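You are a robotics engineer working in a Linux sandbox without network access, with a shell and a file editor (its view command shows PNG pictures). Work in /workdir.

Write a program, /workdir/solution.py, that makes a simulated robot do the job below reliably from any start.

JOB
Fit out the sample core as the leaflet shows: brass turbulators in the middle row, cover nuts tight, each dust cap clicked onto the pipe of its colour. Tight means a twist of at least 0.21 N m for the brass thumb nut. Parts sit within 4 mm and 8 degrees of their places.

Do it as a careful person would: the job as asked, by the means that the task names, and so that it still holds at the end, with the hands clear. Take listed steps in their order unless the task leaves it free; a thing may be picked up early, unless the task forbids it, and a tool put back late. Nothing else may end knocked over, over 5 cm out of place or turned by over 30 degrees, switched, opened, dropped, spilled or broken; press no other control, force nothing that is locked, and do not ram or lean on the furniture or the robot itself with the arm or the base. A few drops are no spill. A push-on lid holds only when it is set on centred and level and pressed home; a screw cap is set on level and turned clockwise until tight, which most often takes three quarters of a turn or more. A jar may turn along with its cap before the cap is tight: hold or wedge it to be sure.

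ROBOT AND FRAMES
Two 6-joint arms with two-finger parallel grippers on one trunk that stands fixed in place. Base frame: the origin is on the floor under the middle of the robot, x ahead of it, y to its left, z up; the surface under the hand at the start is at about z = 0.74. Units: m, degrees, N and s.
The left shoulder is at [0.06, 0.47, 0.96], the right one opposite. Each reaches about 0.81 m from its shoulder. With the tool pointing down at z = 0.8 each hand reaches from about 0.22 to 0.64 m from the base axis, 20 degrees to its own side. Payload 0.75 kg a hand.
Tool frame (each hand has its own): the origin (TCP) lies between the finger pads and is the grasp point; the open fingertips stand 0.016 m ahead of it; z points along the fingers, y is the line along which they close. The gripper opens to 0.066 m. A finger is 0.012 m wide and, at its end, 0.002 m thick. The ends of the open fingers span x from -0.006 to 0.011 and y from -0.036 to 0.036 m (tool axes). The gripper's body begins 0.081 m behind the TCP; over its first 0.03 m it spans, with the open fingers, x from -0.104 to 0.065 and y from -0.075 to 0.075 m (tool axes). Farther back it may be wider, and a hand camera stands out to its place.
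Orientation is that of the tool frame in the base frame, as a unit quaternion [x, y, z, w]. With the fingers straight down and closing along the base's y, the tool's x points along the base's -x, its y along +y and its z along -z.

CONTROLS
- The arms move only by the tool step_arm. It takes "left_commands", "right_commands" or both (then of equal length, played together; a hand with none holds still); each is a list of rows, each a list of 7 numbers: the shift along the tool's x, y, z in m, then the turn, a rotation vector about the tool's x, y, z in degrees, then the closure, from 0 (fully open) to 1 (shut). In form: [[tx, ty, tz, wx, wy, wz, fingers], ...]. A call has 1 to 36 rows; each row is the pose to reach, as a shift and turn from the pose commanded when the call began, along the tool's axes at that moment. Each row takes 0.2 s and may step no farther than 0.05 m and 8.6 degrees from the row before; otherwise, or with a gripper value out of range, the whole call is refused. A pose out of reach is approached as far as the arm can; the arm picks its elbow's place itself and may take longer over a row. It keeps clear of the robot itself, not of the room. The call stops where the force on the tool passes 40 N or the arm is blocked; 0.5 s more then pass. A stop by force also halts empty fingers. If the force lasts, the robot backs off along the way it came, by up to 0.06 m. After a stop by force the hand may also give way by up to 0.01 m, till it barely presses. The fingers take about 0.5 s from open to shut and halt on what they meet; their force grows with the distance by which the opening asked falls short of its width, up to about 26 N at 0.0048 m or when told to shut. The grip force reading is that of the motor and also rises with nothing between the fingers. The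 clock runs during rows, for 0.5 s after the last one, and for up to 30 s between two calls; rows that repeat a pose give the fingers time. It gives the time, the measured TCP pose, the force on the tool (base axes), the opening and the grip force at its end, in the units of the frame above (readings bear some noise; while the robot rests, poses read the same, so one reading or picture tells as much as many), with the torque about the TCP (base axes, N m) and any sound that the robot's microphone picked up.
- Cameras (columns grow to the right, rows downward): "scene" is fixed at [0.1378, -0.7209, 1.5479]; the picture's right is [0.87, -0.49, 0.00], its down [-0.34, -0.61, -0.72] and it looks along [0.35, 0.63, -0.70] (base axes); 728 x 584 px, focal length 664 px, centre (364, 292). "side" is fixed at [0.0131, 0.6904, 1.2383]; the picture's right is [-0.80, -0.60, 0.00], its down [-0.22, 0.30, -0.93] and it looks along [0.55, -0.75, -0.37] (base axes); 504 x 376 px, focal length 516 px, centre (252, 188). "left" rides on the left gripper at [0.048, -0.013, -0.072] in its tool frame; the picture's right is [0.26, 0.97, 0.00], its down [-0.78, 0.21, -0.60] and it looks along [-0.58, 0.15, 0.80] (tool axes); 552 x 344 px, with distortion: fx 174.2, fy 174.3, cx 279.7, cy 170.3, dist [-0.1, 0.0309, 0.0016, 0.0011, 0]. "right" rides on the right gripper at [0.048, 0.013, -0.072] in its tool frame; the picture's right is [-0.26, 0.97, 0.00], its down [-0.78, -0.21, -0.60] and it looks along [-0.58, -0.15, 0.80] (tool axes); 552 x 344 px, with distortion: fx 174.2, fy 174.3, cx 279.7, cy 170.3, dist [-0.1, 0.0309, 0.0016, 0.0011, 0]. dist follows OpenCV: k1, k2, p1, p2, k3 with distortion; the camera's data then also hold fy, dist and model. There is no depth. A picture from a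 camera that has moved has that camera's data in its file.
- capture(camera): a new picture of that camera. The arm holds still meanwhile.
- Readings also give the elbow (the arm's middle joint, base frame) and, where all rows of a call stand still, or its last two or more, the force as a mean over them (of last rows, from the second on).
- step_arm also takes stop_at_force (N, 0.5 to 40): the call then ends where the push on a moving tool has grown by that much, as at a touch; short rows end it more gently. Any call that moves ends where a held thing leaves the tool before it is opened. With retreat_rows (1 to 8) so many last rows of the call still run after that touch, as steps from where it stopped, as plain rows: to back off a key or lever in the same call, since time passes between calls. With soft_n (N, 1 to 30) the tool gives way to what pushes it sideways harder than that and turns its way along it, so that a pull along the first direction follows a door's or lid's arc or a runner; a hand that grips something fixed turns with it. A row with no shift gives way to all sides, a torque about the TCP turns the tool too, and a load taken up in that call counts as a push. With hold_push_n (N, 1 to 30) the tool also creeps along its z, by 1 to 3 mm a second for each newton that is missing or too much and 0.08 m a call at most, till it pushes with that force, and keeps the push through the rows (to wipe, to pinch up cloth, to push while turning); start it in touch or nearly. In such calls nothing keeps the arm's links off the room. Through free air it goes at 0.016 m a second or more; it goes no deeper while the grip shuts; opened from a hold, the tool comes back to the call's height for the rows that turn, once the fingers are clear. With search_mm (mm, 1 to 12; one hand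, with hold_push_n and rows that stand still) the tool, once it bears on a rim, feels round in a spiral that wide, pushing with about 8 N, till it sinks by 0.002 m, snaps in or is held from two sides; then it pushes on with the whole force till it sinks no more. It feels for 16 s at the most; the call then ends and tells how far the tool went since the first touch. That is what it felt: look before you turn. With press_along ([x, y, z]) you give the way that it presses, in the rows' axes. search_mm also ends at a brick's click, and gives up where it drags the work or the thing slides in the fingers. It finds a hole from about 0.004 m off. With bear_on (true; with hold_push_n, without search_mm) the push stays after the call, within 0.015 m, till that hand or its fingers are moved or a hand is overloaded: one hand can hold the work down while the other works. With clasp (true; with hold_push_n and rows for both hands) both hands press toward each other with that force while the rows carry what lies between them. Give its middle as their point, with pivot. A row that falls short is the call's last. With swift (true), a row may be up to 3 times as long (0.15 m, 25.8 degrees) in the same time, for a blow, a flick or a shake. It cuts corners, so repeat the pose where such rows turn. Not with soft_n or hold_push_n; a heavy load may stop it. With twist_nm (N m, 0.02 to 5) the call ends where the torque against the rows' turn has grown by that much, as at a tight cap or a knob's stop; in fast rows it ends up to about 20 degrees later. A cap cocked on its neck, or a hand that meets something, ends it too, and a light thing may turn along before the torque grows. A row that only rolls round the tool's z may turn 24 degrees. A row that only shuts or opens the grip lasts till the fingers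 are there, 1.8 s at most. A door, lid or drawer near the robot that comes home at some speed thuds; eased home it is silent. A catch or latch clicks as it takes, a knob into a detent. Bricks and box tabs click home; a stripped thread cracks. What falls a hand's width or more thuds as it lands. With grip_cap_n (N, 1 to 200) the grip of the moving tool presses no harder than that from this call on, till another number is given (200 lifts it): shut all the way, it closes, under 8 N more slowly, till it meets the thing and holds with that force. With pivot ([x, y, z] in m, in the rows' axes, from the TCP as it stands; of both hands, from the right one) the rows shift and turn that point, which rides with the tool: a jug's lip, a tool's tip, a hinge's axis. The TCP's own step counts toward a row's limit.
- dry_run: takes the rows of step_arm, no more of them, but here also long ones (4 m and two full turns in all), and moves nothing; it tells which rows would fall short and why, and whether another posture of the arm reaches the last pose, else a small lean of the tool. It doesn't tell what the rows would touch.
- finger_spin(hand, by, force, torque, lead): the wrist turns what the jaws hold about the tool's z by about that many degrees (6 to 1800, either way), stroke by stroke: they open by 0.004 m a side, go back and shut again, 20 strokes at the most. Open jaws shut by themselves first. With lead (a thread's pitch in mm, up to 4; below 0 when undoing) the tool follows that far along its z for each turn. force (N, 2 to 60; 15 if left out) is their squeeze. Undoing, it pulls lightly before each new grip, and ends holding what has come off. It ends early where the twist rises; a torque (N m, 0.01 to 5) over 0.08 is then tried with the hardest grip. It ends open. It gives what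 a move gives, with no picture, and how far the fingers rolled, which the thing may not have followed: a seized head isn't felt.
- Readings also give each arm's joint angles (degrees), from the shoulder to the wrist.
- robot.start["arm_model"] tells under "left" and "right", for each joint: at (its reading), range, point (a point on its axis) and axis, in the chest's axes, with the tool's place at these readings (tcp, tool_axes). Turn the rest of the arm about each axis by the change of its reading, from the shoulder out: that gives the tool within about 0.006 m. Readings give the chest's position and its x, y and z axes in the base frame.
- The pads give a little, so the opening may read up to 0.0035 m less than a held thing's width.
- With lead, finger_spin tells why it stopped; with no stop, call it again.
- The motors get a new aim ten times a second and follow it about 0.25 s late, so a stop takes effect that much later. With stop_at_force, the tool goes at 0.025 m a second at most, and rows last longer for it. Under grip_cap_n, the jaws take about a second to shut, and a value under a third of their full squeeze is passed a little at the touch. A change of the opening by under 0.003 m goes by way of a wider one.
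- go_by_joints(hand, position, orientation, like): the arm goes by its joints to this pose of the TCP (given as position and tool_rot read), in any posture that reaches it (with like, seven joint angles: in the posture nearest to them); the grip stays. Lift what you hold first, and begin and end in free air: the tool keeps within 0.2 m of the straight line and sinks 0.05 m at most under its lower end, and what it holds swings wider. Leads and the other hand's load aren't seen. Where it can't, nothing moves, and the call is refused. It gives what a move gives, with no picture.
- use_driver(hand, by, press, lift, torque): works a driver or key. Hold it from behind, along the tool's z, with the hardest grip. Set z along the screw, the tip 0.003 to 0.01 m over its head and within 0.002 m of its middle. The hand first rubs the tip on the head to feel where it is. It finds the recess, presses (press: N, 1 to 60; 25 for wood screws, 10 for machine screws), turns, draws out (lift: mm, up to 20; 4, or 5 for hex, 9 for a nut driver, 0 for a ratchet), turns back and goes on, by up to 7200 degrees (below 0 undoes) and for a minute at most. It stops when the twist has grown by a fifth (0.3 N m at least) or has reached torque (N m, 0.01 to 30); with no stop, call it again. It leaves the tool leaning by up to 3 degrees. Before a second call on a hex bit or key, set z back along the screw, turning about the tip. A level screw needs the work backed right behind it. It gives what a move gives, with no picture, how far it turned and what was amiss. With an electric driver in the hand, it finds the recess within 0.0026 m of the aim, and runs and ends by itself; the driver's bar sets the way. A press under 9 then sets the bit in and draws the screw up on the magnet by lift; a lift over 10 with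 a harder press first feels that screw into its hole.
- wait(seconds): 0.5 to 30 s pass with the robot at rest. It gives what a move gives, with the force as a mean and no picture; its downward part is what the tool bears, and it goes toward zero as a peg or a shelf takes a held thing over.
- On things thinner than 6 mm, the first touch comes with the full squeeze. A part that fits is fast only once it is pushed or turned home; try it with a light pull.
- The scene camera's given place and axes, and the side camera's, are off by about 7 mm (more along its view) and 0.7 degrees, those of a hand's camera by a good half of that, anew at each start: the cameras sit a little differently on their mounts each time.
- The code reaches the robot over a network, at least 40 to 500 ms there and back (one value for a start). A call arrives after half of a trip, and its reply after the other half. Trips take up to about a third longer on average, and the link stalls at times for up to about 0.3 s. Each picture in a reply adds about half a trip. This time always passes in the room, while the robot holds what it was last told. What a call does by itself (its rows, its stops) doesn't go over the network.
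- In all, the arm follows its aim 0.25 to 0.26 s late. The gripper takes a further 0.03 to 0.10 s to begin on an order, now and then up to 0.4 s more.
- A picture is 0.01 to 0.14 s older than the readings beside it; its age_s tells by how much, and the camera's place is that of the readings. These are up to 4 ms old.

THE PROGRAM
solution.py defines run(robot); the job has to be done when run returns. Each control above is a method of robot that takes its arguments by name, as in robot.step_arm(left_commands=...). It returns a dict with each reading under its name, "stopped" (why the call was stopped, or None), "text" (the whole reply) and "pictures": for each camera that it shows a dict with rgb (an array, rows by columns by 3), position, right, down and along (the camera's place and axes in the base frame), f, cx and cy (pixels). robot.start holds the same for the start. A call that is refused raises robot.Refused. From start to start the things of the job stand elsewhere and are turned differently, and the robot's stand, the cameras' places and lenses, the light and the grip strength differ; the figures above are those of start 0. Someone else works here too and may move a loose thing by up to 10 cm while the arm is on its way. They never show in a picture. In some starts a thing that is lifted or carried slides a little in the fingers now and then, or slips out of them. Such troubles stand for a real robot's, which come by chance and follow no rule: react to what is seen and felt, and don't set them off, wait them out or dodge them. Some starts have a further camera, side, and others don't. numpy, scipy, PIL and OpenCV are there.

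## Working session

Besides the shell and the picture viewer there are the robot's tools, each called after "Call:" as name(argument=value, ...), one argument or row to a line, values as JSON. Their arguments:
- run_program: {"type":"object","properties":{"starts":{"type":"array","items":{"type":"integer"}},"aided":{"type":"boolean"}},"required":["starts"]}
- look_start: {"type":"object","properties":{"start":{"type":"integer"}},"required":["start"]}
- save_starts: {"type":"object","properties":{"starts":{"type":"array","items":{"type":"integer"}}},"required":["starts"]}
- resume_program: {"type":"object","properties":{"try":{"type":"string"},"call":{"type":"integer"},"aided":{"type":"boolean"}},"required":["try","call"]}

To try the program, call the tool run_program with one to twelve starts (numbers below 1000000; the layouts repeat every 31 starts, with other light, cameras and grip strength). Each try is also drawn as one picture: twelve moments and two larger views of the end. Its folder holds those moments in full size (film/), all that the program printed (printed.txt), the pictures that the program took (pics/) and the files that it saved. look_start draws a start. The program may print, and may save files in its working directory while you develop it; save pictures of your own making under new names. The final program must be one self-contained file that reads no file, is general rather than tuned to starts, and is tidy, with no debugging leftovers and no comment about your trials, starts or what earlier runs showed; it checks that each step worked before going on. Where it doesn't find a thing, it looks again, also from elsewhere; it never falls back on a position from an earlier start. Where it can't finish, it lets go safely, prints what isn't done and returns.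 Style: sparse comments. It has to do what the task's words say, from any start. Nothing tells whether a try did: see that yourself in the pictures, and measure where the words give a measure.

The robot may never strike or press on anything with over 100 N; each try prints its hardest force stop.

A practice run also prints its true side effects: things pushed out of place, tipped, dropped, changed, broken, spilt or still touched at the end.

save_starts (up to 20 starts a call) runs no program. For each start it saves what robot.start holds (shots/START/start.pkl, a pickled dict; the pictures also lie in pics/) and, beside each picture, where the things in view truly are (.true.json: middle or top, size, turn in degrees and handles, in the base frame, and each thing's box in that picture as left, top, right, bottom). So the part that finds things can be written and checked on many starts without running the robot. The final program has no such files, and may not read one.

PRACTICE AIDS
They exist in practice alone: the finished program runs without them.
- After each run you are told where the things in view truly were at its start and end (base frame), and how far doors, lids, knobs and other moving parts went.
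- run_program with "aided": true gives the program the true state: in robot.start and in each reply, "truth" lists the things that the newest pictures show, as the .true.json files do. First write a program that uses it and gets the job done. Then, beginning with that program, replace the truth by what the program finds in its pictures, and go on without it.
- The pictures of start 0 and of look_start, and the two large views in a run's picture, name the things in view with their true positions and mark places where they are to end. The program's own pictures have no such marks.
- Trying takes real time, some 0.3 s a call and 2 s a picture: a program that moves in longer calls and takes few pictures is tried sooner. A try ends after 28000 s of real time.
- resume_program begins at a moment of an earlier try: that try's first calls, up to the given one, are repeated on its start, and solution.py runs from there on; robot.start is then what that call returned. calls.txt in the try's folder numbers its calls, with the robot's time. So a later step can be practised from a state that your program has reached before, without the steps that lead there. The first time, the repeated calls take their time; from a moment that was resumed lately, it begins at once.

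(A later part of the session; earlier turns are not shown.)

```bash
cd /workdir && cat src/c_parts.py
```

```text
# ---------------------------------------------------------------- the parts' shapes

TABLE = 0.74
SHEET = TABLE + 0.072
HALF_SHEET = (0.062, 0.100)
BACK_ROW = [np.array([0.032, 0.038 * k, 0]) for k in (-1.5, -0.5, 0.5, 1.5)]
MIDDLE_ROW = [np.array([0.0, 0.038 * k, 0]) for k in (-1, 0, 1)]
FRONT_ROW = [hole * (-1, 1, 1) for hole in BACK_ROW]
TUBES = BACK_ROW + MIDDLE_ROW + FRONT_ROW
TUBE_RADIUS = 10.4 * MM


def core_model(eye):
    e = Edges()
    for n, hole in enumerate(TUBES):
        e.circle(hole, TUBE_RADIUS, LIGHT, -0.6, 20, tag=n)
    e.slab(eye, HALF_SHEET, -3 * MM, 0, WARM, 0.2, tag=-1)
    return e


SLOTS = [np.array([0.046 * i, 0.040 * j, 0]) for i in (-1.5, -0.5, 0.5, 1.5) for j in (-1, 0, 1)]
HALF_RACK = (0.092, 0.070)
HALF_TAB, TAB, BLADE = 14 * MM, 14 * MM, 66 * MM
STUDS = [0.085 * Y, -0.085 * Y]
STUD = 36 * MM
PIPES, PIPE_RADIUS = [np.array([0, 0.135, 0.003]), np.array([0, -0.135, 0.003])], 8 * MM


def rack_model(eye):
    e = Edges()
    for n, slot in enumerate(SLOTS):
        e.circle(slot, 10.5 * MM, LIGHT, -0.4, 16, tag=n)
    for out, along, d, w in ((X, Y, *HALF_RACK), (-X, Y, *HALF_RACK), (Y, X, *HALF_RACK[::-1]), (-Y, X, *HALF_RACK[::-1])):
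        if eye @ out < d:
            e.line(d * out - (w - 4 * MM) * along, d * out + (w - 4 * MM) * along, out, WARM, 0.25, tag=-1)
    return e


def blade_model(eye):
    """A turbulator's blade, half a turn of twist below the tab's foot."""
    e = Edges()
    u = np.linspace(0.22, 0.95, 36)
    turn = 185 * DEG * u * u * (3 - 2 * u)
    for side in (-1, 1):
        out = side * np.column_stack([np.cos(turn), np.sin(turn), 0 * u])
        P = out * np.interp(u, (0.82, 1), (9.1 * MM, 4 * MM))[:, None] + (1.5 * MM - BLADE * u[:, None]) * Z
        tangent, sight = unit(np.gradient(P, axis=0)), unit(P - eye)
        e.add(P, tangent, unit(np.cross(tangent, sight)), ANY, 0.25)
    return e


def tab_model(eye):
    e = Edges()
    across = unit(np.cross(X, TAB * Z - eye))
    for side in (-1, 1):
        top = TAB * Z + side * 0.9 * MM * across
        e.line(top - 13 * MM * X, top + 13 * MM * X, side * across, ANY, 0.25, 1.5 * MM)
        end = side * HALF_TAB * X
        e.line(end + MM * Z, end + (TAB - MM) * Z, unit(np.cross(Z, end - eye)), ANY, 0.25, 1.5 * MM)
    return e


GASKET, HALF_WINDOW, STAND = 2 * MM, (0.050, 0.0737), 16 * MM
COVER, HALF_COVER = 25 * MM, (0.060, 0.100)
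NOZZLE, NOZZLE_RADIUS = 24 * MM, 22 * MM
NUT, NUT_RADIUS = 15 * MM, 13.8 * MM
CAP, CAP_RADIUS = 17 * MM, 11.2 * MM


def gasket_model(eye):
    e = Edges()
    e.slab(eye, HALF_SHEET, -GASKET, 0, GREEN, 0.25, 4 * MM)
    e.slab(eye, HALF_WINDOW, -GASKET, 0, GREEN, 0.25, 4 * MM, window=True)
    for stud in STUDS:
        e.circle(stud - GASKET / 2 * Z, 4.2 * MM, GREEN, -0.25, 12, tag=1)
    return e


def cover_model(eye, hue=WARM):
    e = Edges()
    e.slab(eye, HALF_COVER, -COVER, 0, hue, 0.2, 4 * MM)
    for out, along, d, w in ((X, Y, *HALF_COVER), (Y, X, *HALF_COVER[::-1])):
        if abs(eye @ out) > d + 0.02:
            out = out * np.sign(eye @ out)
            e.line(d * out - (w - 2 * MM) * along, d * out + (w - 2 * MM) * along, out, LIGHT, 0.2, 4 * MM, tag=2)
    corners = np.array([(i * HALF_COVER[0], j * HALF_COVER[1], 0) for i in (-1, 1) for j in (-1, 1)])
    sideways = unit(np.cross(Z, corners - eye)) @ eye
    for n, side in ((sideways.argmax(), 1), (sideways.argmin(), -1)) if norm(eye[:2]) > 0.12 else ():
        e.line(corners[n] - 2 * MM * Z, corners[n] - (COVER - 2 * MM) * Z, side * unit(np.cross(Z, corners[n] - eye)),
               hue, 0.2, 2 * MM, tag=3)
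    for stud in STUDS:
        e.circle(stud, 4.9 * MM, LIGHT, -0.5, 14, tag=1)
    if eye[2] > NOZZLE + 0.02:
        e.circle(NOZZLE * Z, 19 * MM, LIGHT, -0.4, 30, tag=4)
    e.circle(0 * Z, NOZZLE_RADIUS, LIGHT, -0.2, 30, eye, tag=5)
    return e


def covered_model(eye):
    """The seated cover, and the pipe at its nearer end."""
    e = cover_model(eye, ANY)
    for pipe in PIPES:
        if eye @ unit(pipe * Y) > 0.09:
            e.circle(pipe - (GASKET + COVER) * Z, PIPE_RADIUS, ANY, 0.25, 40, tag=6)
    return e


class Round:
    """The shape and colour of a nut or a cap; its frame is in its top face."""

    def __init__(self, name, hue, height, radius):
        self.name, self.hue, self.height, self.radius = name, hue, height, radius
        self.rims = np.array([radius * heading(a) - z * Z for a in np.arange(0, 360, 20) * DEG for z in (0, height)])

    def model(self, eye):
        e = Edges()
        e.drum(eye, -self.height * Z, self.height, self.radius, self.hue, 0.4)
        if self.hue == YELLOW:
            e.circle(0 * Z, 4.4 * MM, LIGHT, -0.4, 16, tag=1)
        return e

    def sight(self, view, p):
        """The middle of its top face, if it stands on the table near a point."""
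        T = inv(view.pose) @ flat([*p[:2], TABLE + self.height])
        T = search(view, self.model, T, np.eye(6)[:, :2] * 2 * MM, 2 * MM, 60, 3)
        fit = refine(view, self.model, T, np.r_[3 * MM, 3 * MM, 0.2 * MM, 1e-3, 1e-3, 1e-3], (2.5, 1.5))
        T, ring = view.pose @ fit.T, np.array([heading(a) for a in np.arange(0, 360, 20) * DEG])
        own, around = tone(view, put(T, 0.62 * self.radius * ring)), tone(view, put(T, 0.026 * ring - 8 * MM * Z))
        if own is None or around is None or fit.count < 28 or fit.share < 0.66:
            return None
        red, blue, yellow = (own - around)[[RED, BLUE, YELLOW]]
        hue = RED if red > 0.6 else BLUE if blue > 0.42 else YELLOW if yellow > 0.18 and red > 0.08 else None
        hollow = self.hue != YELLOW or tone(view, put(T, 1.5 * MM * ring))[LIGHT] < own[LIGHT] - 0.08
        return T[:3, 3] if hue == self.hue and hollow else None


THUMB_NUT = Round("thumb nut", YELLOW, NUT, NUT_RADIUS)
RED_CAP, BLUE_CAP = Round("red cap", RED, CAP, CAP_RADIUS), Round("blue cap", BLUE, CAP, CAP_RADIUS)


def finger_points(opening, side, points):
    """Points on a finger, given in mm as (x, outward from the pad, z), in the tool's frame."""
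    return (np.array(points) * MM + opening / 2 * Y) * (1, side, 1)


def fingers_model(opening):
    def model(eye):
        e = Edges()
        for side in (-1, 1):
            for ends, out, step in (([(4.1, 0.15, 15.5), (-0.2, 0.05, 15.3)], Z - side * Y, 0.8 * MM),
                                    ([(-2.6, 0.3, 12.6), (-21.9, 5.7, -40.2)], -X - side * Y, 4 * MM),
                                    ([(8.55, 3.55, 12.3), (13.1, 12.9, -9.8)], X + side * Y + Z, 2 * MM)):
                e.line(*finger_points(opening, side, ends), out, LIGHT, -0.5, step)
        return e
    return model


FINGER_HULLS = [[(-2, 0, 15.5), (6, 0, 15.5), (8, 3, 15), (-2, 3, 15), (15.5, 17.5, -20), (17, 3, -20),
                 (-26, 6, -50), (-27, 8, -58), (17, 3, -50)],
                [(15.5, 18, -22), (16, 4, -22), (18, 26, -33), (18, 5, -31), (22.5, 32, -43), (23, 6, -42),
                 (24, 33, -53), (20, 8, -68), (20, 33, -68), (-25, 8, -68), (-25, 33, -68)]]


def filled(points):
    """The points, and more along every line between two of them."""
    t = np.linspace(0, 1, 6)[:, None, None, None]
    return (points[:, None] * t + points[None] * (1 - t)).reshape(-1, 3)


@functools.cache
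def hand_cloud(opening, sign):
    """Points on the hand's surface in the tool's frame, each with the room it is to be given."""
    def ring(z, x0, x1, y0, y1):
        return [(x, y, z) for x in (x0, (x0 + x1) / 2, x1) for y in np.linspace(y0, y1, 2 + int((y1 - y0) / 9))]

    zs = np.r_[15.4:-20:-3.0, -22:-80:-6.0]
    knots = (-80, -53, -43, -20, 12, 15.4)
    sections = zip(zs, *(np.interp(zs, knots, v) for v in ((-25, -26, -23, -15, -3, -2), (22, 24, 23, 17, 8.6, 6),
                                                           (0, 0, 0, 0, 0, 0), (33, 33, 32, 20, 4.5, 3))))
    finger = [point for section in sections for point in ring(*section)]
    rest = (ring(-81, -24, 24, -75, 75) + ring(-105, -24, 24, -75, 75) + ring(-96, -104, -60, -25, 25)
            + ring(-130, -40, 40, -40, 40) + ring(-165, -40, 40, -40, 40)
            + [(x, y - 14 * sign, z) for depth, reach in ((-70, 58), (-82, 66), (-94, 62))
               for x, y, z in ring(depth, 32, reach, -13, 13)])
    P = np.vstack([finger_points(opening, side, finger) for side in (-1, 1)] + [np.array(rest) * MM])
    return P, np.interp(P[:, 2], (-0.07, 0.012), (11 * MM, 3.5 * MM))


def block(T, half, top, radius=0.0):
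    """An obstacle that stands on the table: a box with rounded sides, up to a height above its frame."""
    return [T[0, 3], T[1, 3], yaw_of(T), half[0], half[1], radius, T[2, 3] + top]


def gaps(P, blocks, table=True):
    """How far each point is from the nearest obstacle, or from the table."""
    x, y, yaw, hx, hy, radius, top = np.array(blocks).T
    dx, dy = P[:, :1] - x, P[:, 1:2] - y
    u = np.abs(dx * np.cos(yaw) + dy * np.sin(yaw)) - hx
    v = np.abs(dy * np.cos(yaw) - dx * np.sin(yaw)) - hy
    side = np.hypot(np.maximum(u, 0), np.maximum(v, 0)) + np.minimum(np.maximum(u, v), 0) - radius
    over = P[:, 2:] - top
    gap = np.hypot(np.maximum(side, 0), np.maximum(over, 0)) + np.minimum(np.maximum(side, over), 0)
    return np.minimum(gap.min(1), P[:, 2] - TABLE) if table else side.min(1)
```

```bash
cd /workdir && cat src/d_arm.py
```

```text
# ---------------------------------------------------------------- arms

WRIST = 0.2
STRETCH = 0.593
OPEN = 0.066
LIFTABLE = 1.33
FRESH, FELT, KEPT = range(3)


class Chain:
    """An arm's kinematics."""

    def __init__(self, model, chest):
        self.used = [i for i, axis in enumerate(model["axis"]) if norm(axis) > 0.5]
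        self.at = np.radians(model["at"])[self.used]
        self.limits = np.radians(model["range"])[self.used]
        self.axes = unit(np.array(model["axis"])[self.used])
        self.points = np.array(model["point"])[self.used] + chest
        self.tcp = frame(chest + model["tcp"], squared_up(np.transpose(model["tool_axes"])))
        self.shoulder = self.points[1]

    def forward(self, q):
        T, axes, points = np.eye(4), [], []
        for axis, point, turn in zip(self.axes, self.points, q - self.at):
            axes.append(T[:3, :3] @ axis)
            points.append(put(T, point))
            R = rot(axis * turn)
            T = T @ frame(point - R @ point, R)
        return T @ self.tcp, np.array(axes), np.array(points)

    def misfit(self, T, q):
        now, axes, points = self.forward(q)
        return (np.r_[T[:3, 3] - now[:3, 3], rotvec(T[:3, :3] @ now[:3, :3].T)],
                np.vstack([np.cross(axes, now[:3, 3] - points).T, axes.T]))

    def inverse(self, T, q):
        for _ in range(60):
            miss, J = self.misfit(T, q)
            if np.abs(miss).max() < 1e-6:
                return q
            step = np.linalg.solve(J.T @ J + 1e-7 * np.eye(6), J.T @ miss)
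            q = q + step * min(1.0, 0.25 / np.abs(step).max())
        raise Trouble("a pose is out of reach")

    def toward(self, T, q, ease=0.1):
        """The next joint angles on a path; a nearly straight wrist gives up some turn rather than spin."""
        weight, rolls, start = sigmas(30, 1) ** 2, np.array([0, 0, 0, 1, 0, 1]), q
        for _ in range(30):
            miss, J = self.misfit(T, q)
            hold = rolls * max(0.0, ease - 0.4 * min(abs(q[4]), abs(start[4]))) ** 2 + 1e-7
            step = np.linalg.solve(J.T * weight @ J + np.diag(hold), J.T * weight @ miss + hold * (start - q))
            q = q + step * min(1.0, 0.25 / max(np.abs(step).max(), 1e-9))
            if np.abs(step).max() < 1e-6:
                break
        if norm(miss[:3]) > 2 * MM:
            raise Trouble("a pose is out of reach")
        return q

    def carry(self, q, wrist):
        """Brings the wrist to a point by the three great joints."""
        q = q.copy()
        for _ in range(12):
            now, axes, points = self.forward(q)
            at = put(now, -WRIST * Z)
            if norm(wrist - at) < 1e-5:
                break
            step = np.linalg.solve(np.cross(axes[:3], at - points[:3]).T, wrist - at)
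            q[:3] += step * min(1.0, 0.3 / np.abs(step).max())
        return q

    def posture(self, T):
        """The joint angles for a pose, with the elbow up and the forearm rolled least."""
        to, home = (put(P, -WRIST * Z) - self.shoulder for P in (T, self.tcp))
        if norm(to) > STRETCH + 0.009:
            raise Trouble("a pose is out of reach")
        q = self.at.copy()
        q[0] += wrap(np.arctan2(to[1], to[0]) - np.arctan2(home[1], home[0])) * self.axes[0, 2]
        q = self.carry(q, self.shoulder + to)
        q[3:] = 0, 0.7, 0
        q = wrap(self.inverse(T, q))
        return wrap(q * (1, 1, 1, 1, -1, 1) + np.array([0, 0, 0, np.pi, 0, np.pi])) if abs(q[3]) > 125 * DEG else q


def steps_to(length, step):
    n = int(np.ceil(length / step)) if length > MM else 0
    return [length * (k + 1) / n for k in range(n)]


def between(A, B, t):
    """A pose on the way from A to B; the wrist goes straight, so it stays within reach."""
    R = A[:3, :3] @ rot(t * rotvec(A[:3, :3].T @ B[:3, :3]))
    return frame((1 - t) * put(A, -WRIST * Z) + t * put(B, -WRIST * Z) + WRIST * R[:, 2], R)


def apart(A, B, shift, turn):
    """How many steps of this shift and turn lie between two poses."""
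    d = untwist(inv(A) @ B)
    return max(norm(d[:3]) / shift, norm(d[3:]) / turn)


class Arm:
    """One arm, moved in true poses: the joints' offsets, their sag and their friction are made up for."""

    DEAD = np.array([0.012, 0.02, 0.025, 0.05, 0.05, 0.08]) * DEG

    def __init__(self, robot, side):
        self.robot, self.side = robot, side
        self.sign = 1 if side == "left" else -1
        self.chain = Chain(robot.start["arm_model"][side], np.round(robot.start["chest position"], 2))
        self.offset, self.way, self.extra = np.zeros((3, 6))
        self.closure = self.weight = self.width = 0.0
        self.cloud, self.load, self.stopped = hand_cloud(OPEN, self.sign)[0], np.zeros((0, 3)), None
        self.note(robot.wait(seconds=1.0))
        view = View(robot.capture(camera=side)["pictures"][side])
        self.mount = self.mount_read = inv(self.chain.forward(self.q)[0]) @ view.read
        self.swing_to(self.q)

    def note(self, reply):
        self.reply = reply
        read = frame(reply[self.side + "_position"], Rotation.from_quat(reply[self.side + "_tool_rot"]).as_matrix())
        self.q = self.chain.inverse(read, np.radians(reply[self.side + "_joint angles"])[self.chain.used])
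        self.opening = reply[self.side + "_opening"]
        self.force = np.array(reply[self.side + "_force"])

    @property
    def tool(self):
        return self.chain.forward(self.q + self.offset)[0]

    def bearing(self, p):
        d = p - self.chain.shoulder
        return np.arctan2(d[1], d[0])

    def stretch(self, T):
        return norm(put(T, -WRIST * Z) - self.chain.shoulder)

    def links(self, T):
        """The elbow and the wrist in a pose, from the shoulder."""
        wrist = put(T, -WRIST * Z) - self.chain.shoulder
        up = np.arcsin(wrist[2] / norm(wrist)) + np.arccos(min(norm(wrist) / 0.606, 1))
        return 0.303 * (np.cos(up) * unit(wrist * (X + Y)) + np.sin(up) * Z), wrist

    def strain(self, T):
        """How awkward a pose is for the arm: stretched, cramped, or with the wrist nearly straight."""
        elbow, wrist = self.links(T)
        bend = np.degrees(np.arccos(unit(wrist - elbow) @ T[:3, 2]))
        excess = (norm(wrist) - 0.55) / 0.02, (0.28 - norm(wrist)) / 0.04, (24 - bend) / 6, (bend - 85) / 10
        return float(np.sum(np.maximum(excess, 0) ** 2)) if norm(wrist) < STRETCH else np.inf

    def burden(self, T, weight=None):
        """The moment on the shoulder in kg m. Not far past LIFTABLE it holds the arm but cannot raise it."""
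        reaches = [norm(p[:2]) for p in (*self.links(T), T[:3, 3] - self.chain.shoulder)]
        return np.dot(reaches, (1.14, 1.18, 0.48 + (self.weight if weight is None else weight)))

    def hoisted(self, T, height):
        """A pose raised by the elbow alone."""
        elbow, wrist = self.links(T)
        out = np.sqrt(norm(wrist - elbow) ** 2 - ((wrist - elbow)[2] + height) ** 2) - norm((wrist - elbow)[:2])
        return shifted(T, height * Z + out * unit(wrist * (X + Y)))

    def crowding(self, T, opening, blocks):
        """How close the hand comes to things in a pose."""
        P, room = hand_cloud(round(opening, 3), self.sign)
        share = (gaps(put(T, P), blocks) / room).min()
        return np.inf if share < 0.3 else 9 * max(1 - share, 0) ** 2

    def face(self, p, grip, blocks, opening_of, cost_of=lambda azimuth: 0, lift=0.06):
        """The cheapest azimuth for a grip on an upright thing at a point: cost and azimuth."""
        options = []
        for turn in np.arange(-110, 111, 5) * DEG:
            azimuth = self.bearing(p) + turn
            T = flat(p, azimuth) @ grip
            cost = cost_of(azimuth) + (turn / (70 * DEG)) ** 2 + max(self.strain(T), self.strain(shifted(T, lift * Z)))
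            options.append((cost, azimuth, T))
        best = (np.inf, None)
        for cost, azimuth, T in sorted(options, key=lambda option: option[0]):
            if cost >= best[0]:
                break
            best = min(best, (cost + self.crowding(T, opening_of(azimuth), blocks), azimuth), key=lambda o: o[0])
        return best

    def look(self):
        view = View(self.robot.capture(camera=self.side)["pictures"][self.side])
        view.q = self.q = self.chain.inverse(view.read @ inv(self.mount_read), self.q)
        view.pose = self.tool @ self.mount
        for side in (-1, 1):
            for hull in FINGER_HULLS:
                view.hide(put(inv(self.mount), filled(finger_points(self.opening, side, hull))))
        return view

    def joints(self, poses, start=None, ease=0.1):
        path = [self.q if start is None else start]
        for T in poses:
            q = self.chain.toward(T, path[-1] + self.offset, ease) - self.offset
            if np.any(np.abs(q - self.chain.limits.mean(1)) > np.ptp(self.chain.limits, axis=1) / 2 - 2 * DEG):
                raise Trouble("a joint would pass its limit")
            path.append(q)
        return path[1:]

    def swing_to(self, aim):
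        """Goes by the joints; this also makes the motors' aim known again."""
        T, like = self.chain.forward(aim)[0], np.zeros(7)
        like[self.chain.used] = np.degrees(aim)
        self.note(self.robot.go_by_joints(hand=self.side, position=T[:3, 3].tolist(), like=like.tolist(),
                                          orientation=Rotation.from_matrix(T[:3, :3]).as_quat().tolist()))
        self.aim = aim

    def send(self, aims, closure=None, **options):
        """Plays the motors' aims, with more rows wherever a step is too long."""
        self.closure = self.closure if closure is None else float(np.clip(closure, 0, 1))
        steps, last = [], self.aim
        for aim in aims:
            n = 1 + int(apart(self.chain.forward(last)[0], self.chain.forward(aim)[0], 0.044, 7.8 * DEG))
            steps += [last + (aim - last) * (k + 1) / n for k in range(n)]
            last = aim
        for first in range(0, len(steps), 36):
            poses, back = [self.chain.forward(q)[0] for q in steps[first:first + 36]], inv(self.chain.forward(self.aim)[0])
            rows = [(untwist(back @ T) / sigmas(1, DEG)).tolist() + [self.closure] for T in poses]
            self.note(self.robot.step_arm(**{self.side + "_commands": rows}, **options))
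            self.stopped = self.reply["stopped"]
            if self.stopped:
                self.swing_to(self.q + self.lag(self.q)[0])
                break
            self.aim = self.chain.inverse(poses[-1], self.q)
        if len(self.load) and ("left the tool" in (self.stopped or "") or self.opening < self.width - 6 * MM):
            raise Slipped("a part slipped from the %s hand" % self.side)

    def lag(self, q):
        """How far each motor trails its aim by the weight it bears, and by friction against the way it turns."""
        T = self.chain.forward(q)[0]
        out, load = norm(self.links(T)[1][:2]), self.weight * norm((T[:3, 3] - self.chain.shoulder)[:2])
        return (np.array([0, 0.26 - 3.69 * out - 2.4 * load, -0.35 - 1.2 * load, 0, -0.3 - load, 0]) * DEG,
                np.array([0.13, 0.22 + 1.65 * out + 0.6 * load, 0.25, 0.08, 0.08, 0.08]) * DEG)

    def follow(self, path, closure=None, hold=2, lag=FRESH, **options):
        """Goes through the joint angles; each motor is aimed ahead by its lag: as reckoned, as felt now, or as before."""
        if lag != KEPT:
            sag, band = self.lag(self.q)
            self.extra = (self.aim - self.q - sag - self.way * band) * (lag == FELT)
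        at, aim, aims = self.q, self.aim, []
        for last, goal in zip([self.q] + path, path):
            brisk = max(0.7, 14 * (1.47 - self.burden(self.chain.forward(last)[0]))) * DEG
            n = 1 + int(max(last[1] - goal[1], 0) / brisk)
            for q in np.linspace(last, goal, n + 1)[1:]:
                moves = np.abs(q - at) > self.DEAD
                self.way = np.where(moves, np.sign(q - at), self.way)
                sag, band = self.lag(q)
                aim = np.where(moves, q + sag + self.extra + self.way * band, aim)
                at = np.where(moves, q, at)
                aims.append(aim)
        self.send(aims + [aim] * hold, closure, **options)

    def go(self, *goals, pace=0.035, **options):
        """Goes straight by way of the goals."""
        poses, last = [], self.tool
        for goal in goals:
            n = 1 + int(apart(last, goal, pace, min(7.5 * DEG, pace / 0.2)))
            poses += [between(last, goal, (k + 1) / n) for k in range(n)]
            last = goal
        self.follow(self.joints(poses), **options)

    def creep(self, shift, pace=0.006, hold=1, **options):
        """Shifts the tool a little, with the motors' lag taken as it is now."""
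        self.go(shifted(self.tool, shift), pace=pace, hold=hold, lag=FELT, **options)

    def settle(self, point, target, heights, within=0.5 * MM, tries=3):
        """Lowers a point of the tool onto the vertical through a target, step by step."""
        for height in heights:
            self.creep((target + height * Z - put(self.tool, point)) * (0.75, 0.75, 0.85))
        for _ in range(tries):
            miss = target + heights[-1] * Z - put(self.tool, point)
            if norm(miss[:2]) < within and miss[2] > -1.5 * MM:
                break
            self.creep(0.75 * np.r_[miss[:2], min(miss[2], -0.4 * MM)])
        return put(self.tool, point) - target

    def dock(self, goal, points, heights, within=0.5 * MM, tries=4):
        """Lowers the tool toward a pose, step by step, until these points of it lie over their places."""
        for n, height in enumerate(list(heights) + [heights[-1]] * tries):
            miss = put(goal, points) + height * Z - put(self.tool, points)
            rise = miss[:, 2].mean()
            if n >= len(heights) and np.linalg.norm(miss[:, :2], axis=1).max() < within and rise > -1.5 * MM:
                break
            step = between(self.tool, shifted(goal, (height - max(rise + 0.4 * MM, 0)) * Z), 0.8)
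            if self.weight and self.burden(step) > LIFTABLE:
                step = shifted(step, min(0.0, 0.55 * (self.joints([step])[0] - self.q)[1]) * Z)
            self.go(step, pace=0.006, hold=1, lag=FELT)
        return put(self.tool, points) - put(goal, points)

    def lowest(self, T):
        return put(T, np.vstack([self.cloud, self.load]))[:, 2].min()

    def travel(self, goal, floor, opening=None):
        """Rises, crosses by the joints with the hand and its load above a floor, and sinks to the goal."""
        closure = None if opening is None else 1 - opening / OPEN
        here, last = self.tool, self.chain.posture(goal) - self.offset
        rise = self.joints([shifted(here, h * Z) for h in steps_to(floor - self.lowest(here), 0.03)], None, 0.25)
        sink = self.joints([shifted(goal, h * Z) for h in steps_to(floor - self.lowest(goal), 0.025)], last, 0.25)
        start, (end, *sink) = (rise or [self.q])[-1], sink[::-1] + [last]
        n = 1 + int(max(np.abs((end - start) / np.radians([5, 6, 8, 12, 8, 12]))))
        cross = []
        for q in np.linspace(start, end, n + 1)[1:] + self.offset:
            T = self.chain.forward(q)[0]
            cross.append(self.chain.carry(q, put(T, -WRIST * Z) + max(0.0, floor - self.lowest(T)) * Z) - self.offset)
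        if rise and closure is not None:
            self.follow(rise, hold=0)
            rise = []
        self.follow(rise + cross + sink, closure)
        if self.stopped:
            raise Trouble("the %s arm was stopped on its way" % self.side)

    def grip(self, opening, rows=2, **options):
        self.send([self.aim] * rows, 1 - opening / OPEN, **options)

    def take(self, T, points, width):
        """Shuts the fingers on a part at T, and gives its pose in the tool's frame."""
        self.grip(0, rows=5)
        if abs(self.opening - width) > 5 * MM:
            raise Slipped("the %s hand missed a part" % self.side)
        held = inv(self.tool) @ T
        self.load, self.width = put(held, points), width
        return held

    def let_go(self, opening, rise=0.0):
        self.load, self.weight = self.load[:0], 0.0
        self.grip(opening, rows=3)
        if rise:
            self.go(shifted(self.tool, rise * Z), pace=0.012)


class Survey:
    """Finds the core's place, the joints' offsets and the cameras' mounts from sightings of core and fingers."""

    def __init__(self, arms):
        self.arms = arms
        self.core = None
        self.sightings = []
        self.mounts = {arm: np.zeros(6) for arm in arms}

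    def add(self, arm, q, fit):
        """A sighting of the core, or of the fingers where q is None."""
        weight = np.linalg.inv(0.3 * fit.cov + np.diag(sigmas(0.25 * MM, 0.1 * DEG) ** 2))
        self.sightings.append((arm, q, fit.T, weight))
        for _ in range(3 if len(self.sightings) < 30 else 1):
            self.improve()

    def improve(self):
        sigma = np.r_[1, 1, 0.1 * MM, 1, np.tile(np.r_[np.array([1.5, 1, 1, 3, 3, 4]) * DEG,
                                                         2.5 * MM, 2.5 * MM, 4.5 * MM, [0.4 * DEG] * 3], 2)]
        state = np.concatenate([[0, 0, 0 if self.core is None else self.core[2, 3] - SHEET, 0]]
                               + [np.r_[arm.offset, self.mounts[arm]] for arm in self.arms])
        H, g = np.diag(sigma ** -2.0), -state / sigma ** 2
        for arm, q, seen, weight in self.sightings:
            J, at = np.zeros((6, len(state))), 4 + 12 * self.arms.index(arm)
            T = inv(arm.mount)
            if q is not None:
                tool, axes, points = arm.chain.forward(q + arm.offset)
                T = T @ inv(tool) @ self.core
                back = self.core[:3, :3].T
                J[:3, :3], J[5, 3] = back, 1
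                J[:, at:at + 6] = -np.vstack([back @ np.cross(axes, self.core[:3, 3] - points).T, back @ axes.T])
            back = T[:3, :3].T
            J[:3, at + 6:at + 9] = J[3:, at + 9:at + 12] = -back
            J[:3, at + 9:at + 12] = -back @ np.cross(np.eye(3), T[:3, 3]).T
            miss = untwist(inv(seen) @ T)
            trust = 1 / (1 + miss @ weight @ miss / 50) if len(self.sightings) > 14 else 1
            H += trust * J.T @ weight @ J
            g -= trust * J.T @ weight @ miss
        step = np.linalg.solve(H, g)
        if self.core is not None:
            self.core = flat(self.core[:3, 3] + step[:3], yaw_of(self.core) + step[3])
        for arm, d in zip(self.arms, step[4:].reshape(-1, 12)):
            arm.offset = arm.offset + d[:6]
            self.mounts[arm] = self.mounts[arm] + d[6:]
            arm.mount = arm.mount_read @ twist(self.mounts[arm])
```

```bash
cd /workdir && cat src/e_bench.py src/f_turb.py
```

```text
# ---------------------------------------------------------------- finding things

def viewpoint(point, distance, azimuth, lean, roll=0.0):
    """The tool's pose that shows a point in the clear part of the hand camera's picture."""
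    R = leaning(azimuth, lean) @ rot(Z * roll)
    return frame(point - R @ (np.array([0.048, 0, -0.072]) + distance * unit(np.array([-0.17, 0, 1]))), R)


class Bench:
    """Both arms, and what their cameras have found."""

    def __init__(self, robot):
        self.robot = robot
        self.left, self.right = self.arms = [Arm(robot, "left"), Arm(robot, "right")]
        self.survey = Survey(self.arms)
        self.rack = self.busy = None
        self.lying, self.standing = [], []
        self.floor = SHEET + STUD + 0.014

    @property
    def core(self):
        return self.survey.core

    def park(self, arm):
        azimuth = -arm.sign * 12 * DEG
        home = frame(arm.chain.shoulder + 0.33 * heading(azimuth) + 0.03 * Z, leaning(azimuth, 10 * DEG))
        arm.travel(home, self.floor + 0.01)

    def call_on(self, arm):
        """Gives the bench to one arm; the other stands back."""
        for other in self.arms:
            if other is not arm and self.busy in (other, None):
                self.park(other)
        self.busy = arm

    def persist(self, step, tries=4):
        """Does a step, and begins it anew whenever its part gets away."""
        for left in reversed(range(tries)):
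            try:
                return step()
            except Slipped as slip:
                print("Trying again:", slip)
                self.busy.let_go(min(self.busy.width + 0.02, OPEN), 0.03)
                if not left:
                    raise

    def regard(self, arm, point, distance, swing=0.0, lean=30 * DEG, roll=0.0):
        """Takes a picture of a point, leaning farther where the arm is too short."""
        self.call_on(arm)
        while True:
            goal = viewpoint(point, distance, arm.bearing(point) + swing, lean, roll)
            if arm.stretch(goal) < STRETCH - 0.01:
                break
            lean, distance = min(lean + 2 * DEG, 50 * DEG), distance + 4 * MM
        arm.travel(shifted(goal, max(0.0, self.floor - arm.lowest(goal)) * Z), self.floor)
        return arm.look()

    def sight_fingers(self, arm, view):
        view.hidden, hidden = np.zeros_like(view.hidden), view.hidden
        model, T = fingers_model(arm.opening), inv(arm.mount_read)
        doubt = np.r_[3 * MM, 3 * MM, 4 * MM, [0.4 * DEG] * 3]
        fit = refine(view, model, search(view, model, T, np.diag(doubt), 1.2 * MM), 3 * doubt, prior=T)
        view.hidden = hidden
        if fit.share > 0.8:
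            self.survey.add(arm, None, fit)
        return fit.share > 0.8

    def sight_core(self, arm, view, places=None, swing=0.0):
        fits = []
        for place in places or [self.core]:
            T = inv(view.pose) @ place
            if swing:
                T = search(view, core_model, T, spread(T, sigmas(swing / 8, DEG), swing), 3 * MM)
            fits.append(refine(view, core_model, T, sigmas(0.02, 10 * DEG), (4, 2.5, 1.5) if swing else (2.5, 1.5)))
        fit = max(fits, key=lambda f: f.count)
        if fit.count < 110 or fit.share < 0.6:
            return False
        if self.core is None:
            place = view.pose @ fit.T
            self.survey.core = flat([*place[:2, 3], SHEET], yaw_of(place))
        self.survey.add(arm, view.q, fit)
        view.pose = arm.chain.forward(view.q + arm.offset)[0] @ arm.mount
        return True

    def calibrate(self, arm):
        ahead = np.array([0.56, 0.0, SHEET])
        for distance, shift, swing in ((0.28, 0, 0), (0.34, 0.12, 15), (0.34, -0.12, -15), (0.42, 0, 0)):
            centre = ahead + shift * Y if self.core is None else self.core[:3, 3]
            view = self.regard(arm, centre, distance, swing * DEG, 33 * DEG)
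            self.sight_fingers(arm, view)
            places = scan(view, core_model, centre, (0.16, 0.2), np.arange(-24, 25, 4) * DEG, keep=3)
            if self.sight_core(arm, view, places, 3 * DEG):
                break
        else:
            raise Trouble("the core is not in sight")
        seen = 0
        for n, (distance, swing, lean, roll) in enumerate((
                (0.2, 0, 38, 0), (0.21, 32, 28, 0), (0.24, 30, 42, -28), (0.33, 0, 45, 30), (0.26, -10, 15, -25),
                (0.21, -32, 28, 0), (0.22, -30, 44, 25), (0.18, 0, 30, 0))):
            view = self.regard(arm, self.core[:3, 3], distance, swing * DEG, lean * DEG, roll * DEG)
            if n % 3 == 0:
                self.sight_fingers(arm, view)
            seen += self.sight_core(arm, view, swing=(2 if n < 4 else 0.7) * DEG)
        if seen < 5:
            raise Trouble("the %s arm could not be calibrated" % arm.side)

    def fixed_blocks(self):
        core = self.core
        blocks = [block(core, HALF_SHEET, 0)]
        blocks += [block(core @ frame(stud), (0, 0), STUD, 4 * MM) for stud in STUDS]
        blocks += [block(core @ frame(pipe), (0, 0), 0, 9 * MM) for pipe in PIPES]
        blocks += [block(core @ frame((0.16 + d) * X + 0.04 * Y), (0.06, 0.14), 1.85 * d) for d in (0.015, 0.04, 0.07)]
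        return blocks + self.standing + ([] if self.rack is None else [block(self.rack, HALF_RACK, 0)])

    def all_blocks(self, but=None):
        return self.fixed_blocks() + [block(frame(p), (0, 0), 0, kind.radius) for kind, p in self.lying if p is not but]

    def spot_rounds(self, view, centre, half):
        """Notes the nuts and caps that a picture shows on the table."""
        for kind in (THUMB_NUT, RED_CAP, BLUE_CAP):
            for spot in spots(view, kind.hue, np.r_[centre[:2], TABLE + 8 * MM], half):
                p = kind.sight(view, spot) if gaps(spot[None] + 0.03 * Z, self.fixed_blocks())[0] > 0 else None
                if p is not None:
                    self.lying = [(k, q) for k, q in self.lying if norm(q - p) > 0.02 and (k is not kind or k is THUMB_NUT)]
                    self.lying.append((kind, p))

    def find_rounds(self, wanted):
        """Looks over the table until all the wanted nuts and caps are known."""
        for arm, x, y in ((self.right, -0.15, -0.06), (self.right, -0.1, -0.24), (self.left, -0.15, 0.08),
                          (self.right, -0.26, -0.2), (self.left, -0.26, 0), (self.right, 0.02, -0.2),
                          (self.left, 0, 0.18), (self.right, -0.1, -0.4), (self.left, -0.2, 0.25)):
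            if self.knows(wanted):
                break
            centre = np.r_[put(self.core, [x, y, 0])[:2], TABLE]
            self.spot_rounds(self.regard(arm, centre, 0.27, lean=14 * DEG), centre, (0.22, 0.26))
        return self.knows(wanted)

    def knows(self, wanted):
        known = [kind for kind, _ in self.lying]
        return all(known.count(kind) >= wanted.count(kind) for kind in wanted)

    def find_round(self, kind):
        if not self.find_rounds([kind]):
            raise Trouble("no %s is in sight" % kind.name)
        return [p for other, p in self.lying if other is kind]

    def find_rack(self):
        arm, guess = self.left, np.array([0.49, 0.24, SHEET])
        for shift, distance in ((0, 0.26), (0.07 * Y, 0.3), (-0.07 * X, 0.3), (0.07 * X, 0.34)):
            view = self.regard(arm, guess + shift, distance, 10 * DEG, 28 * DEG)
            places = scan(view, rack_model, guess, (0.17, 0.18), np.arange(-56, 57, 4) * DEG, keep=3)
            fits = [refine(view, rack_model, inv(view.pose) @ T, sigmas(4 * MM, 2 * DEG) * (1, 1, 0.3, 0.1, 0.1, 1))
                    for T in places]
            fit = max(fits, key=lambda f: f.count)
            if fit.count > 130 and fit.share > 0.6:
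                self.rack = levelled(view.pose @ fit.T)
                view = self.face_rack()
                if view:
                    return view
        raise Trouble("the rack is not in sight")

    def face_rack(self):
        """Looks at the tabs' faces, and makes sure of the rack's place."""
        swing = np.clip(yaw_of(self.rack) - self.left.bearing(self.rack[:3, 3]), -35 * DEG, 35 * DEG)
        view = self.regard(self.left, self.rack[:3, 3], 0.21, swing, 38 * DEG)
        fit = refine(view, rack_model, inv(view.pose) @ self.rack, sigmas(2 * MM, DEG) * (1, 1, 1, 0.1, 0.1, 1))
        if fit.count > 160 and fit.share > 0.62:
            self.rack = levelled(view.pose @ fit.T)
            return view


# ---------------------------------------------------------------- turbulators

PINCH = np.array([2 * MM, 0, 14 * MM])
TIP_GAP = 3.5 * MM
LEVER, PLAY = 10 * MM, 1.2 * MM
FLOOR = SHEET + STUD + 0.014


class Hole:
    """A hole of the rack or the core, and the turbulator that hangs in it."""

    def __init__(self, p, metal=None, yaw=0.0):
        self.p, self.metal, self.yaw = p, metal, yaw

    def block(self):
        return block(flat(self.p, self.yaw), (HALF_TAB - 2 * MM, 0), TAB, 3 * MM)


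@functools.cache
def tab_grip(lean):
    """The tool's pose on a tab that lies along x, in the frame of its hole."""
    R = leaning(0, lean)
    P = hand_cloud(0.0, 1)[0]
    low = (P[P[:, 2] > 0] @ R.T)[:, 2].min()
    return frame(-(R @ PINCH) * (X + Y) + (TIP_GAP - low) * Z, R)


def straddle(skew):
    """The opening that clears a tab which lies askew between the fingers."""
    return 14 * MM + 18 * MM * np.tan(abs(skew))


class Turbulators:
    def __init__(self, bench):
        self.bench = bench
        view = bench.find_rack()
        self.slots = [Hole(put(bench.rack, slot), yaw=yaw_of(bench.rack) - 90 * DEG) for slot in SLOTS]
        self.tubes = [Hole(put(bench.core, tube)) for tube in TUBES]
        self.along = yaw_of(bench.core) + 90 * DEG
        self.read_rack(view)

    def read_rack(self, view):
        rack = self.bench.rack
        wood = tone(view, put(rack, [(x, y, 0) for x in np.linspace(-0.085, 0.085, 12) for y in (-0.063, 0.063)]))
        face = np.array([(0, y, z) for y in np.linspace(-8, 8, 5) for z in (7, 9, 11)]) * MM
        for hole, slot in zip(self.slots, SLOTS):
            seen = tone(view, put(rack, slot + face))
            if seen is not None:
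                light, yellow = (seen - wood)[[LIGHT, YELLOW]]
                hole.metal = "brass" if yellow > 0.17 else "steel" if max(abs(light), -2 * yellow) > 0.2 else None

    def blocks(self, near, but=None):
        return self.bench.fixed_blocks() + [hole.block() for hole in self.slots + self.tubes
                                            if hole.metal and hole is not but and norm(hole.p - near) < 0.19]

    def best_azimuth(self, arm, hole, lean, blocks, cost_of, opening_of):
        """The best way to face a hole with a given lean, and its cost."""
        options = []
        for azimuth in arm.bearing(hole.p) + np.arange(-110, 111, 5) * DEG:
            T = flat(hole.p, azimuth) @ tab_grip(lean)
            cost = cost_of(azimuth) + ((azimuth - arm.bearing(hole.p)) / (70 * DEG)) ** 2
            options.append((cost + max(arm.strain(T), arm.strain(shifted(T, 0.12 * Z))), azimuth, T))
        best = (np.inf, None)
        for cost, azimuth, T in sorted(options, key=lambda option: option[0]):
            if cost >= best[0]:
                break
            cost += arm.crowding(T, opening_of(azimuth), blocks)
            best = min(best, (cost, azimuth), key=lambda option: option[0])
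        return best

    def plan(self, arm, source, target, along=None):
        """Cost, lean and the two azimuths for moving a turbulator; its tab may be wanted along a heading."""
        def skew(azimuth):
            return wrap(azimuth - source.yaw, np.pi)

        def pick_cost(azimuth):
            return (skew(azimuth) / (22 * DEG)) ** 2 if abs(skew(azimuth)) < 42 * DEG else np.inf

        def place_cost(azimuth):
            if along is None:
                return (wrap(azimuth - self.along, np.pi) / (80 * DEG)) ** 2
            return (wrap(azimuth - along, np.pi) / (35 * DEG)) ** 2

        plans = []
        around_source, around_target = self.blocks(source.p), self.blocks(target.p, source)
        for lean in np.arange(16, 59, 3) * DEG:
            second, place = self.best_azimuth(arm, target, lean, around_target, place_cost, lambda _: 10 * MM)
            if second < np.inf:
                first, pick = self.best_azimuth(arm, source, lean, around_source, pick_cost, lambda a: straddle(skew(a)))
                plans.append((first + second + (lean / (50 * DEG)) ** 2, lean, pick, place))
        return min(plans, key=lambda plan: plan[0], default=(np.inf,))

    def pick(self, arm, hole, lean, azimuth):
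        """Draws a turbulator from its hole and gives its pose in the tool's frame."""
        goal = flat(hole.p, azimuth) @ tab_grip(lean)
        arm.travel(shifted(goal, 0.024 * Z), FLOOR, straddle(wrap(azimuth - hole.yaw, np.pi)))
        arm.settle(put(inv(goal), hole.p), hole.p, np.array([17, 11, 4, 0]) * MM, 0.8 * MM, 2)
        arm.grip(0, rows=5)
        held = inv(arm.tool) @ flat(hole.p, azimuth)
        held = frame(held[:3, 3] * (X + Z), rot(Y * np.arctan2(held[0, 2], held[2, 2])))
        arm.load = put(held, [-BLADE * Z])
        arm.creep((BLADE + 0.012) * Z, pace=0.012, hold=0)
        hole.metal, hole.yaw = None, azimuth
        return held

    def in_hand(self, arm, held, doubt):
        """Where the blade hangs now; None if the hand is empty."""
        view = arm.look()
        for sigma in (doubt, 3 * doubt):
            T, clear = match(view, blade_model, inv(arm.mount) @ held @ frame(-3 * MM * Z),
                             np.array([1.2 * sigma, 0.4, 4, 0.3, sigma, 0.5]) * sigmas(MM, DEG), 0.7 * MM, int(300 * sigma))
            if clear > 0.56:
                return arm.mount @ T

    def insert(self, arm, hole, held, azimuth):
        """Lowers the held turbulator into a hole and lets go."""
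        arm.travel(shifted(flat(hole.p, azimuth) @ inv(held), (BLADE + 0.018) * Z), FLOOR)
        for attempt in range(4):
            seen = self.in_hand(arm, held, 1 + 2 * min(attempt, 1))
            if seen is None:
                raise Trouble("a turbulator is lost")
            held, tip = seen, put(seen, -BLADE * Z)
            if tilt_of(arm.tool @ held) > 3 * DEG:
                arm.travel(shifted(flat(hole.p, azimuth) @ inv(held), (BLADE + 0.018) * Z), SHEET + 0.01)
            arm.settle(tip, hole.p, np.array([10, 5]) * MM, 1.0 * MM, 2)
            for depth in (12 * MM, 32 * MM, 54 * MM, BLADE - MM):
                arm.creep(hole.p - depth * Z - put(arm.tool, tip), pace=0.008)
                sunk = hole.p[2] - put(arm.tool, tip)[2]
                if arm.stopped or sunk < depth - 6 * MM:
                    break
            if sunk > 24 * MM:
                arm.grip(10 * MM, rows=3)
                arm.load = arm.load[:0]
                return arm.go(shifted(arm.tool, 0.03 * Z), pace=0.012, hold=0)
            arm.go(shifted(arm.tool, (sunk + 0.018) * Z), pace=0.012)
        raise Trouble("a turbulator does not go in")

    def read_tab(self, view, hole, around):
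        """Measures how the tab in a hole is turned; False if none is seen."""
        yaws = hole.yaw + np.arange(-around, around + 1, 18) * DEG
        T, clear = max((match(view, tab_model, inv(view.pose) @ flat(hole.p, yaw),
                              np.array([1, 1, 0.5, 0.5, 0.5, 8]) * sigmas(MM, DEG), 0.8 * MM, 100) for yaw in yaws),
                       key=lambda found: found[1])
        if clear > 0.56:
            hole.yaw = yaw_of(view.pose @ T)
        return clear > 0.56

    def nudge(self, arm, hole, off):
        """Pushes the tab's nearer end round with the shut fingertips until it lies along its row."""
        blocks, options = self.blocks(hole.p, hole), []
        for lean in np.arange(20, 59, 6) * DEG:
            cost, azimuth = self.best_azimuth(arm, Hole(hole.p + 8 * MM * (np.sign(off) * Y - X)), lean, blocks,
                                              lambda a: (a / (60 * DEG)) ** 2, lambda _: 6 * MM)
            options.append((cost + (lean / (40 * DEG)) ** 2, lean, azimuth))
        cost, lean, azimuth = min(options, key=lambda option: option[0])
        if cost == np.inf:
            return
        upright = flat(0, azimuth) @ tab_grip(lean)
        tips = put(upright, hand_cloud(0.0, arm.sign)[0])
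        tips = tips[(tips[:, 2] < TAB) & (np.linalg.norm(tips, axis=1) < 0.04)]

        def touching(angle, gap):
            end = np.sign(off) * heading(self.along + angle)
            push = np.sign(off) * np.cross(end, Z)
            reach = (tips[tips @ end + LEVER < HALF_TAB] @ push).max()
            return shifted(upright, hole.p + LEVER * end - (reach + MM + gap) * push)

        start, end = touching(off, 5 * MM), touching(0, -PLAY)
        arm.travel(shifted(start, 0.02 * Z), SHEET + TAB + 0.008 if arm.lowest(arm.tool) < FLOOR else FLOOR, 0.0)
        arm.settle(np.zeros(3), start[:3, 3], np.array([13, 6, 1]) * MM, 1.5 * MM, 1)
        arc = [touching(angle, 2 * MM - PLAY) for angle in np.linspace(off, 0, 2 + int(abs(off) / (15 * DEG)))]
        drift = inv(start) @ arm.tool
        arm.go(*[T @ frame(R=drift[:3, :3]) for T in arc], pace=0.004, hold=1, lag=FELT)
        for _ in range(4):
            miss = put(end, PINCH) - put(arm.tool, PINCH)
            if miss[0] < 0.35 * MM:
                break
            arm.creep(np.r_[0.8 * miss[:2], min(miss[2], 0)])
        arm.creep(-4 * MM * heading(azimuth / 2), hold=0)
        arm.go(shifted(arm.tool, 0.06 * Z), pace=0.02)
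        hole.yaw = self.along

    def square(self, arm, hole):
        """Turns a tab along its row, and makes sure that it is there."""
        for _ in range(5):
            off = wrap(hole.yaw - self.along, np.pi)
            if abs(off) > 4.5 * DEG:
                self.nudge(arm, hole, off)
            else:
                arm.go(shifted(arm.tool, 0.03 * Z))
            view = arm.look()
            if not (self.read_tab(view, hole, 18) or self.read_tab(view, hole, 90)):
                raise Trouble("no tab is seen in a tube")
            if abs(wrap(hole.yaw - self.along, np.pi)) <= 4.5 * DEG:
                return

    def move(self, arm, source, target, plan):
        _, lean, first, second = plan
        metal = source.metal
        self.bench.call_on(arm)
        held = self.pick(arm, source, lean, first)
        self.insert(arm, target, held, second)
        target.metal, target.yaw = metal, second

    def fill(self, row, metal):
        """Fills a row; what the left arm cannot reach it leaves in a nearer tube for the right one."""
        left, right = self.bench.arms
        far = [tube for tube in row if norm((tube.p - left.chain.shoulder)[:2]) > 0.745]
        for tube in far[::-1] + [tube for tube in row if tube not in far]:
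            sources = [slot for slot in self.slots if slot.metal == metal]
            if not sources:
                raise Trouble("no %s turbulator is left" % metal)
            direct, source = min(((self.plan(left, slot, tube), slot) for slot in sources), key=lambda o: o[0][0])
            routes = [(direct[0], [(left, source, tube, direct)])]
            for stop in self.tubes if direct[0] > 6 else []:
                if stop.metal or stop is tube or (stop not in row and (stop in self.tubes[4:7]) == (metal == "brass")):
                    continue
                first, source = min(((self.plan(left, slot, stop, right.bearing(stop.p)), slot) for slot in sources[-3:]),
                                    key=lambda o: o[0][0])
                if first[0] < np.inf:
                    second = self.plan(right, Hole(stop.p, metal, first[3]), tube)
                    routes.append((0.5 * (first[0] + second[0]) + (2 if stop in row else 5),
                                   [(left, source, stop, first), (right, stop, tube, second)]))
            cost, route = min(routes, key=lambda o: o[0])
            if cost == np.inf:
                raise Trouble("a tube is out of reach")
            for leg in route:
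                self.move(*leg)
            self.square(route[-1][0], tube)

    def run(self):
        for row, metal in ((self.tubes[:4], "steel"), (self.tubes[4:7], "brass"), (self.tubes[7:], "steel")):
            self.fill(row, metal)
```

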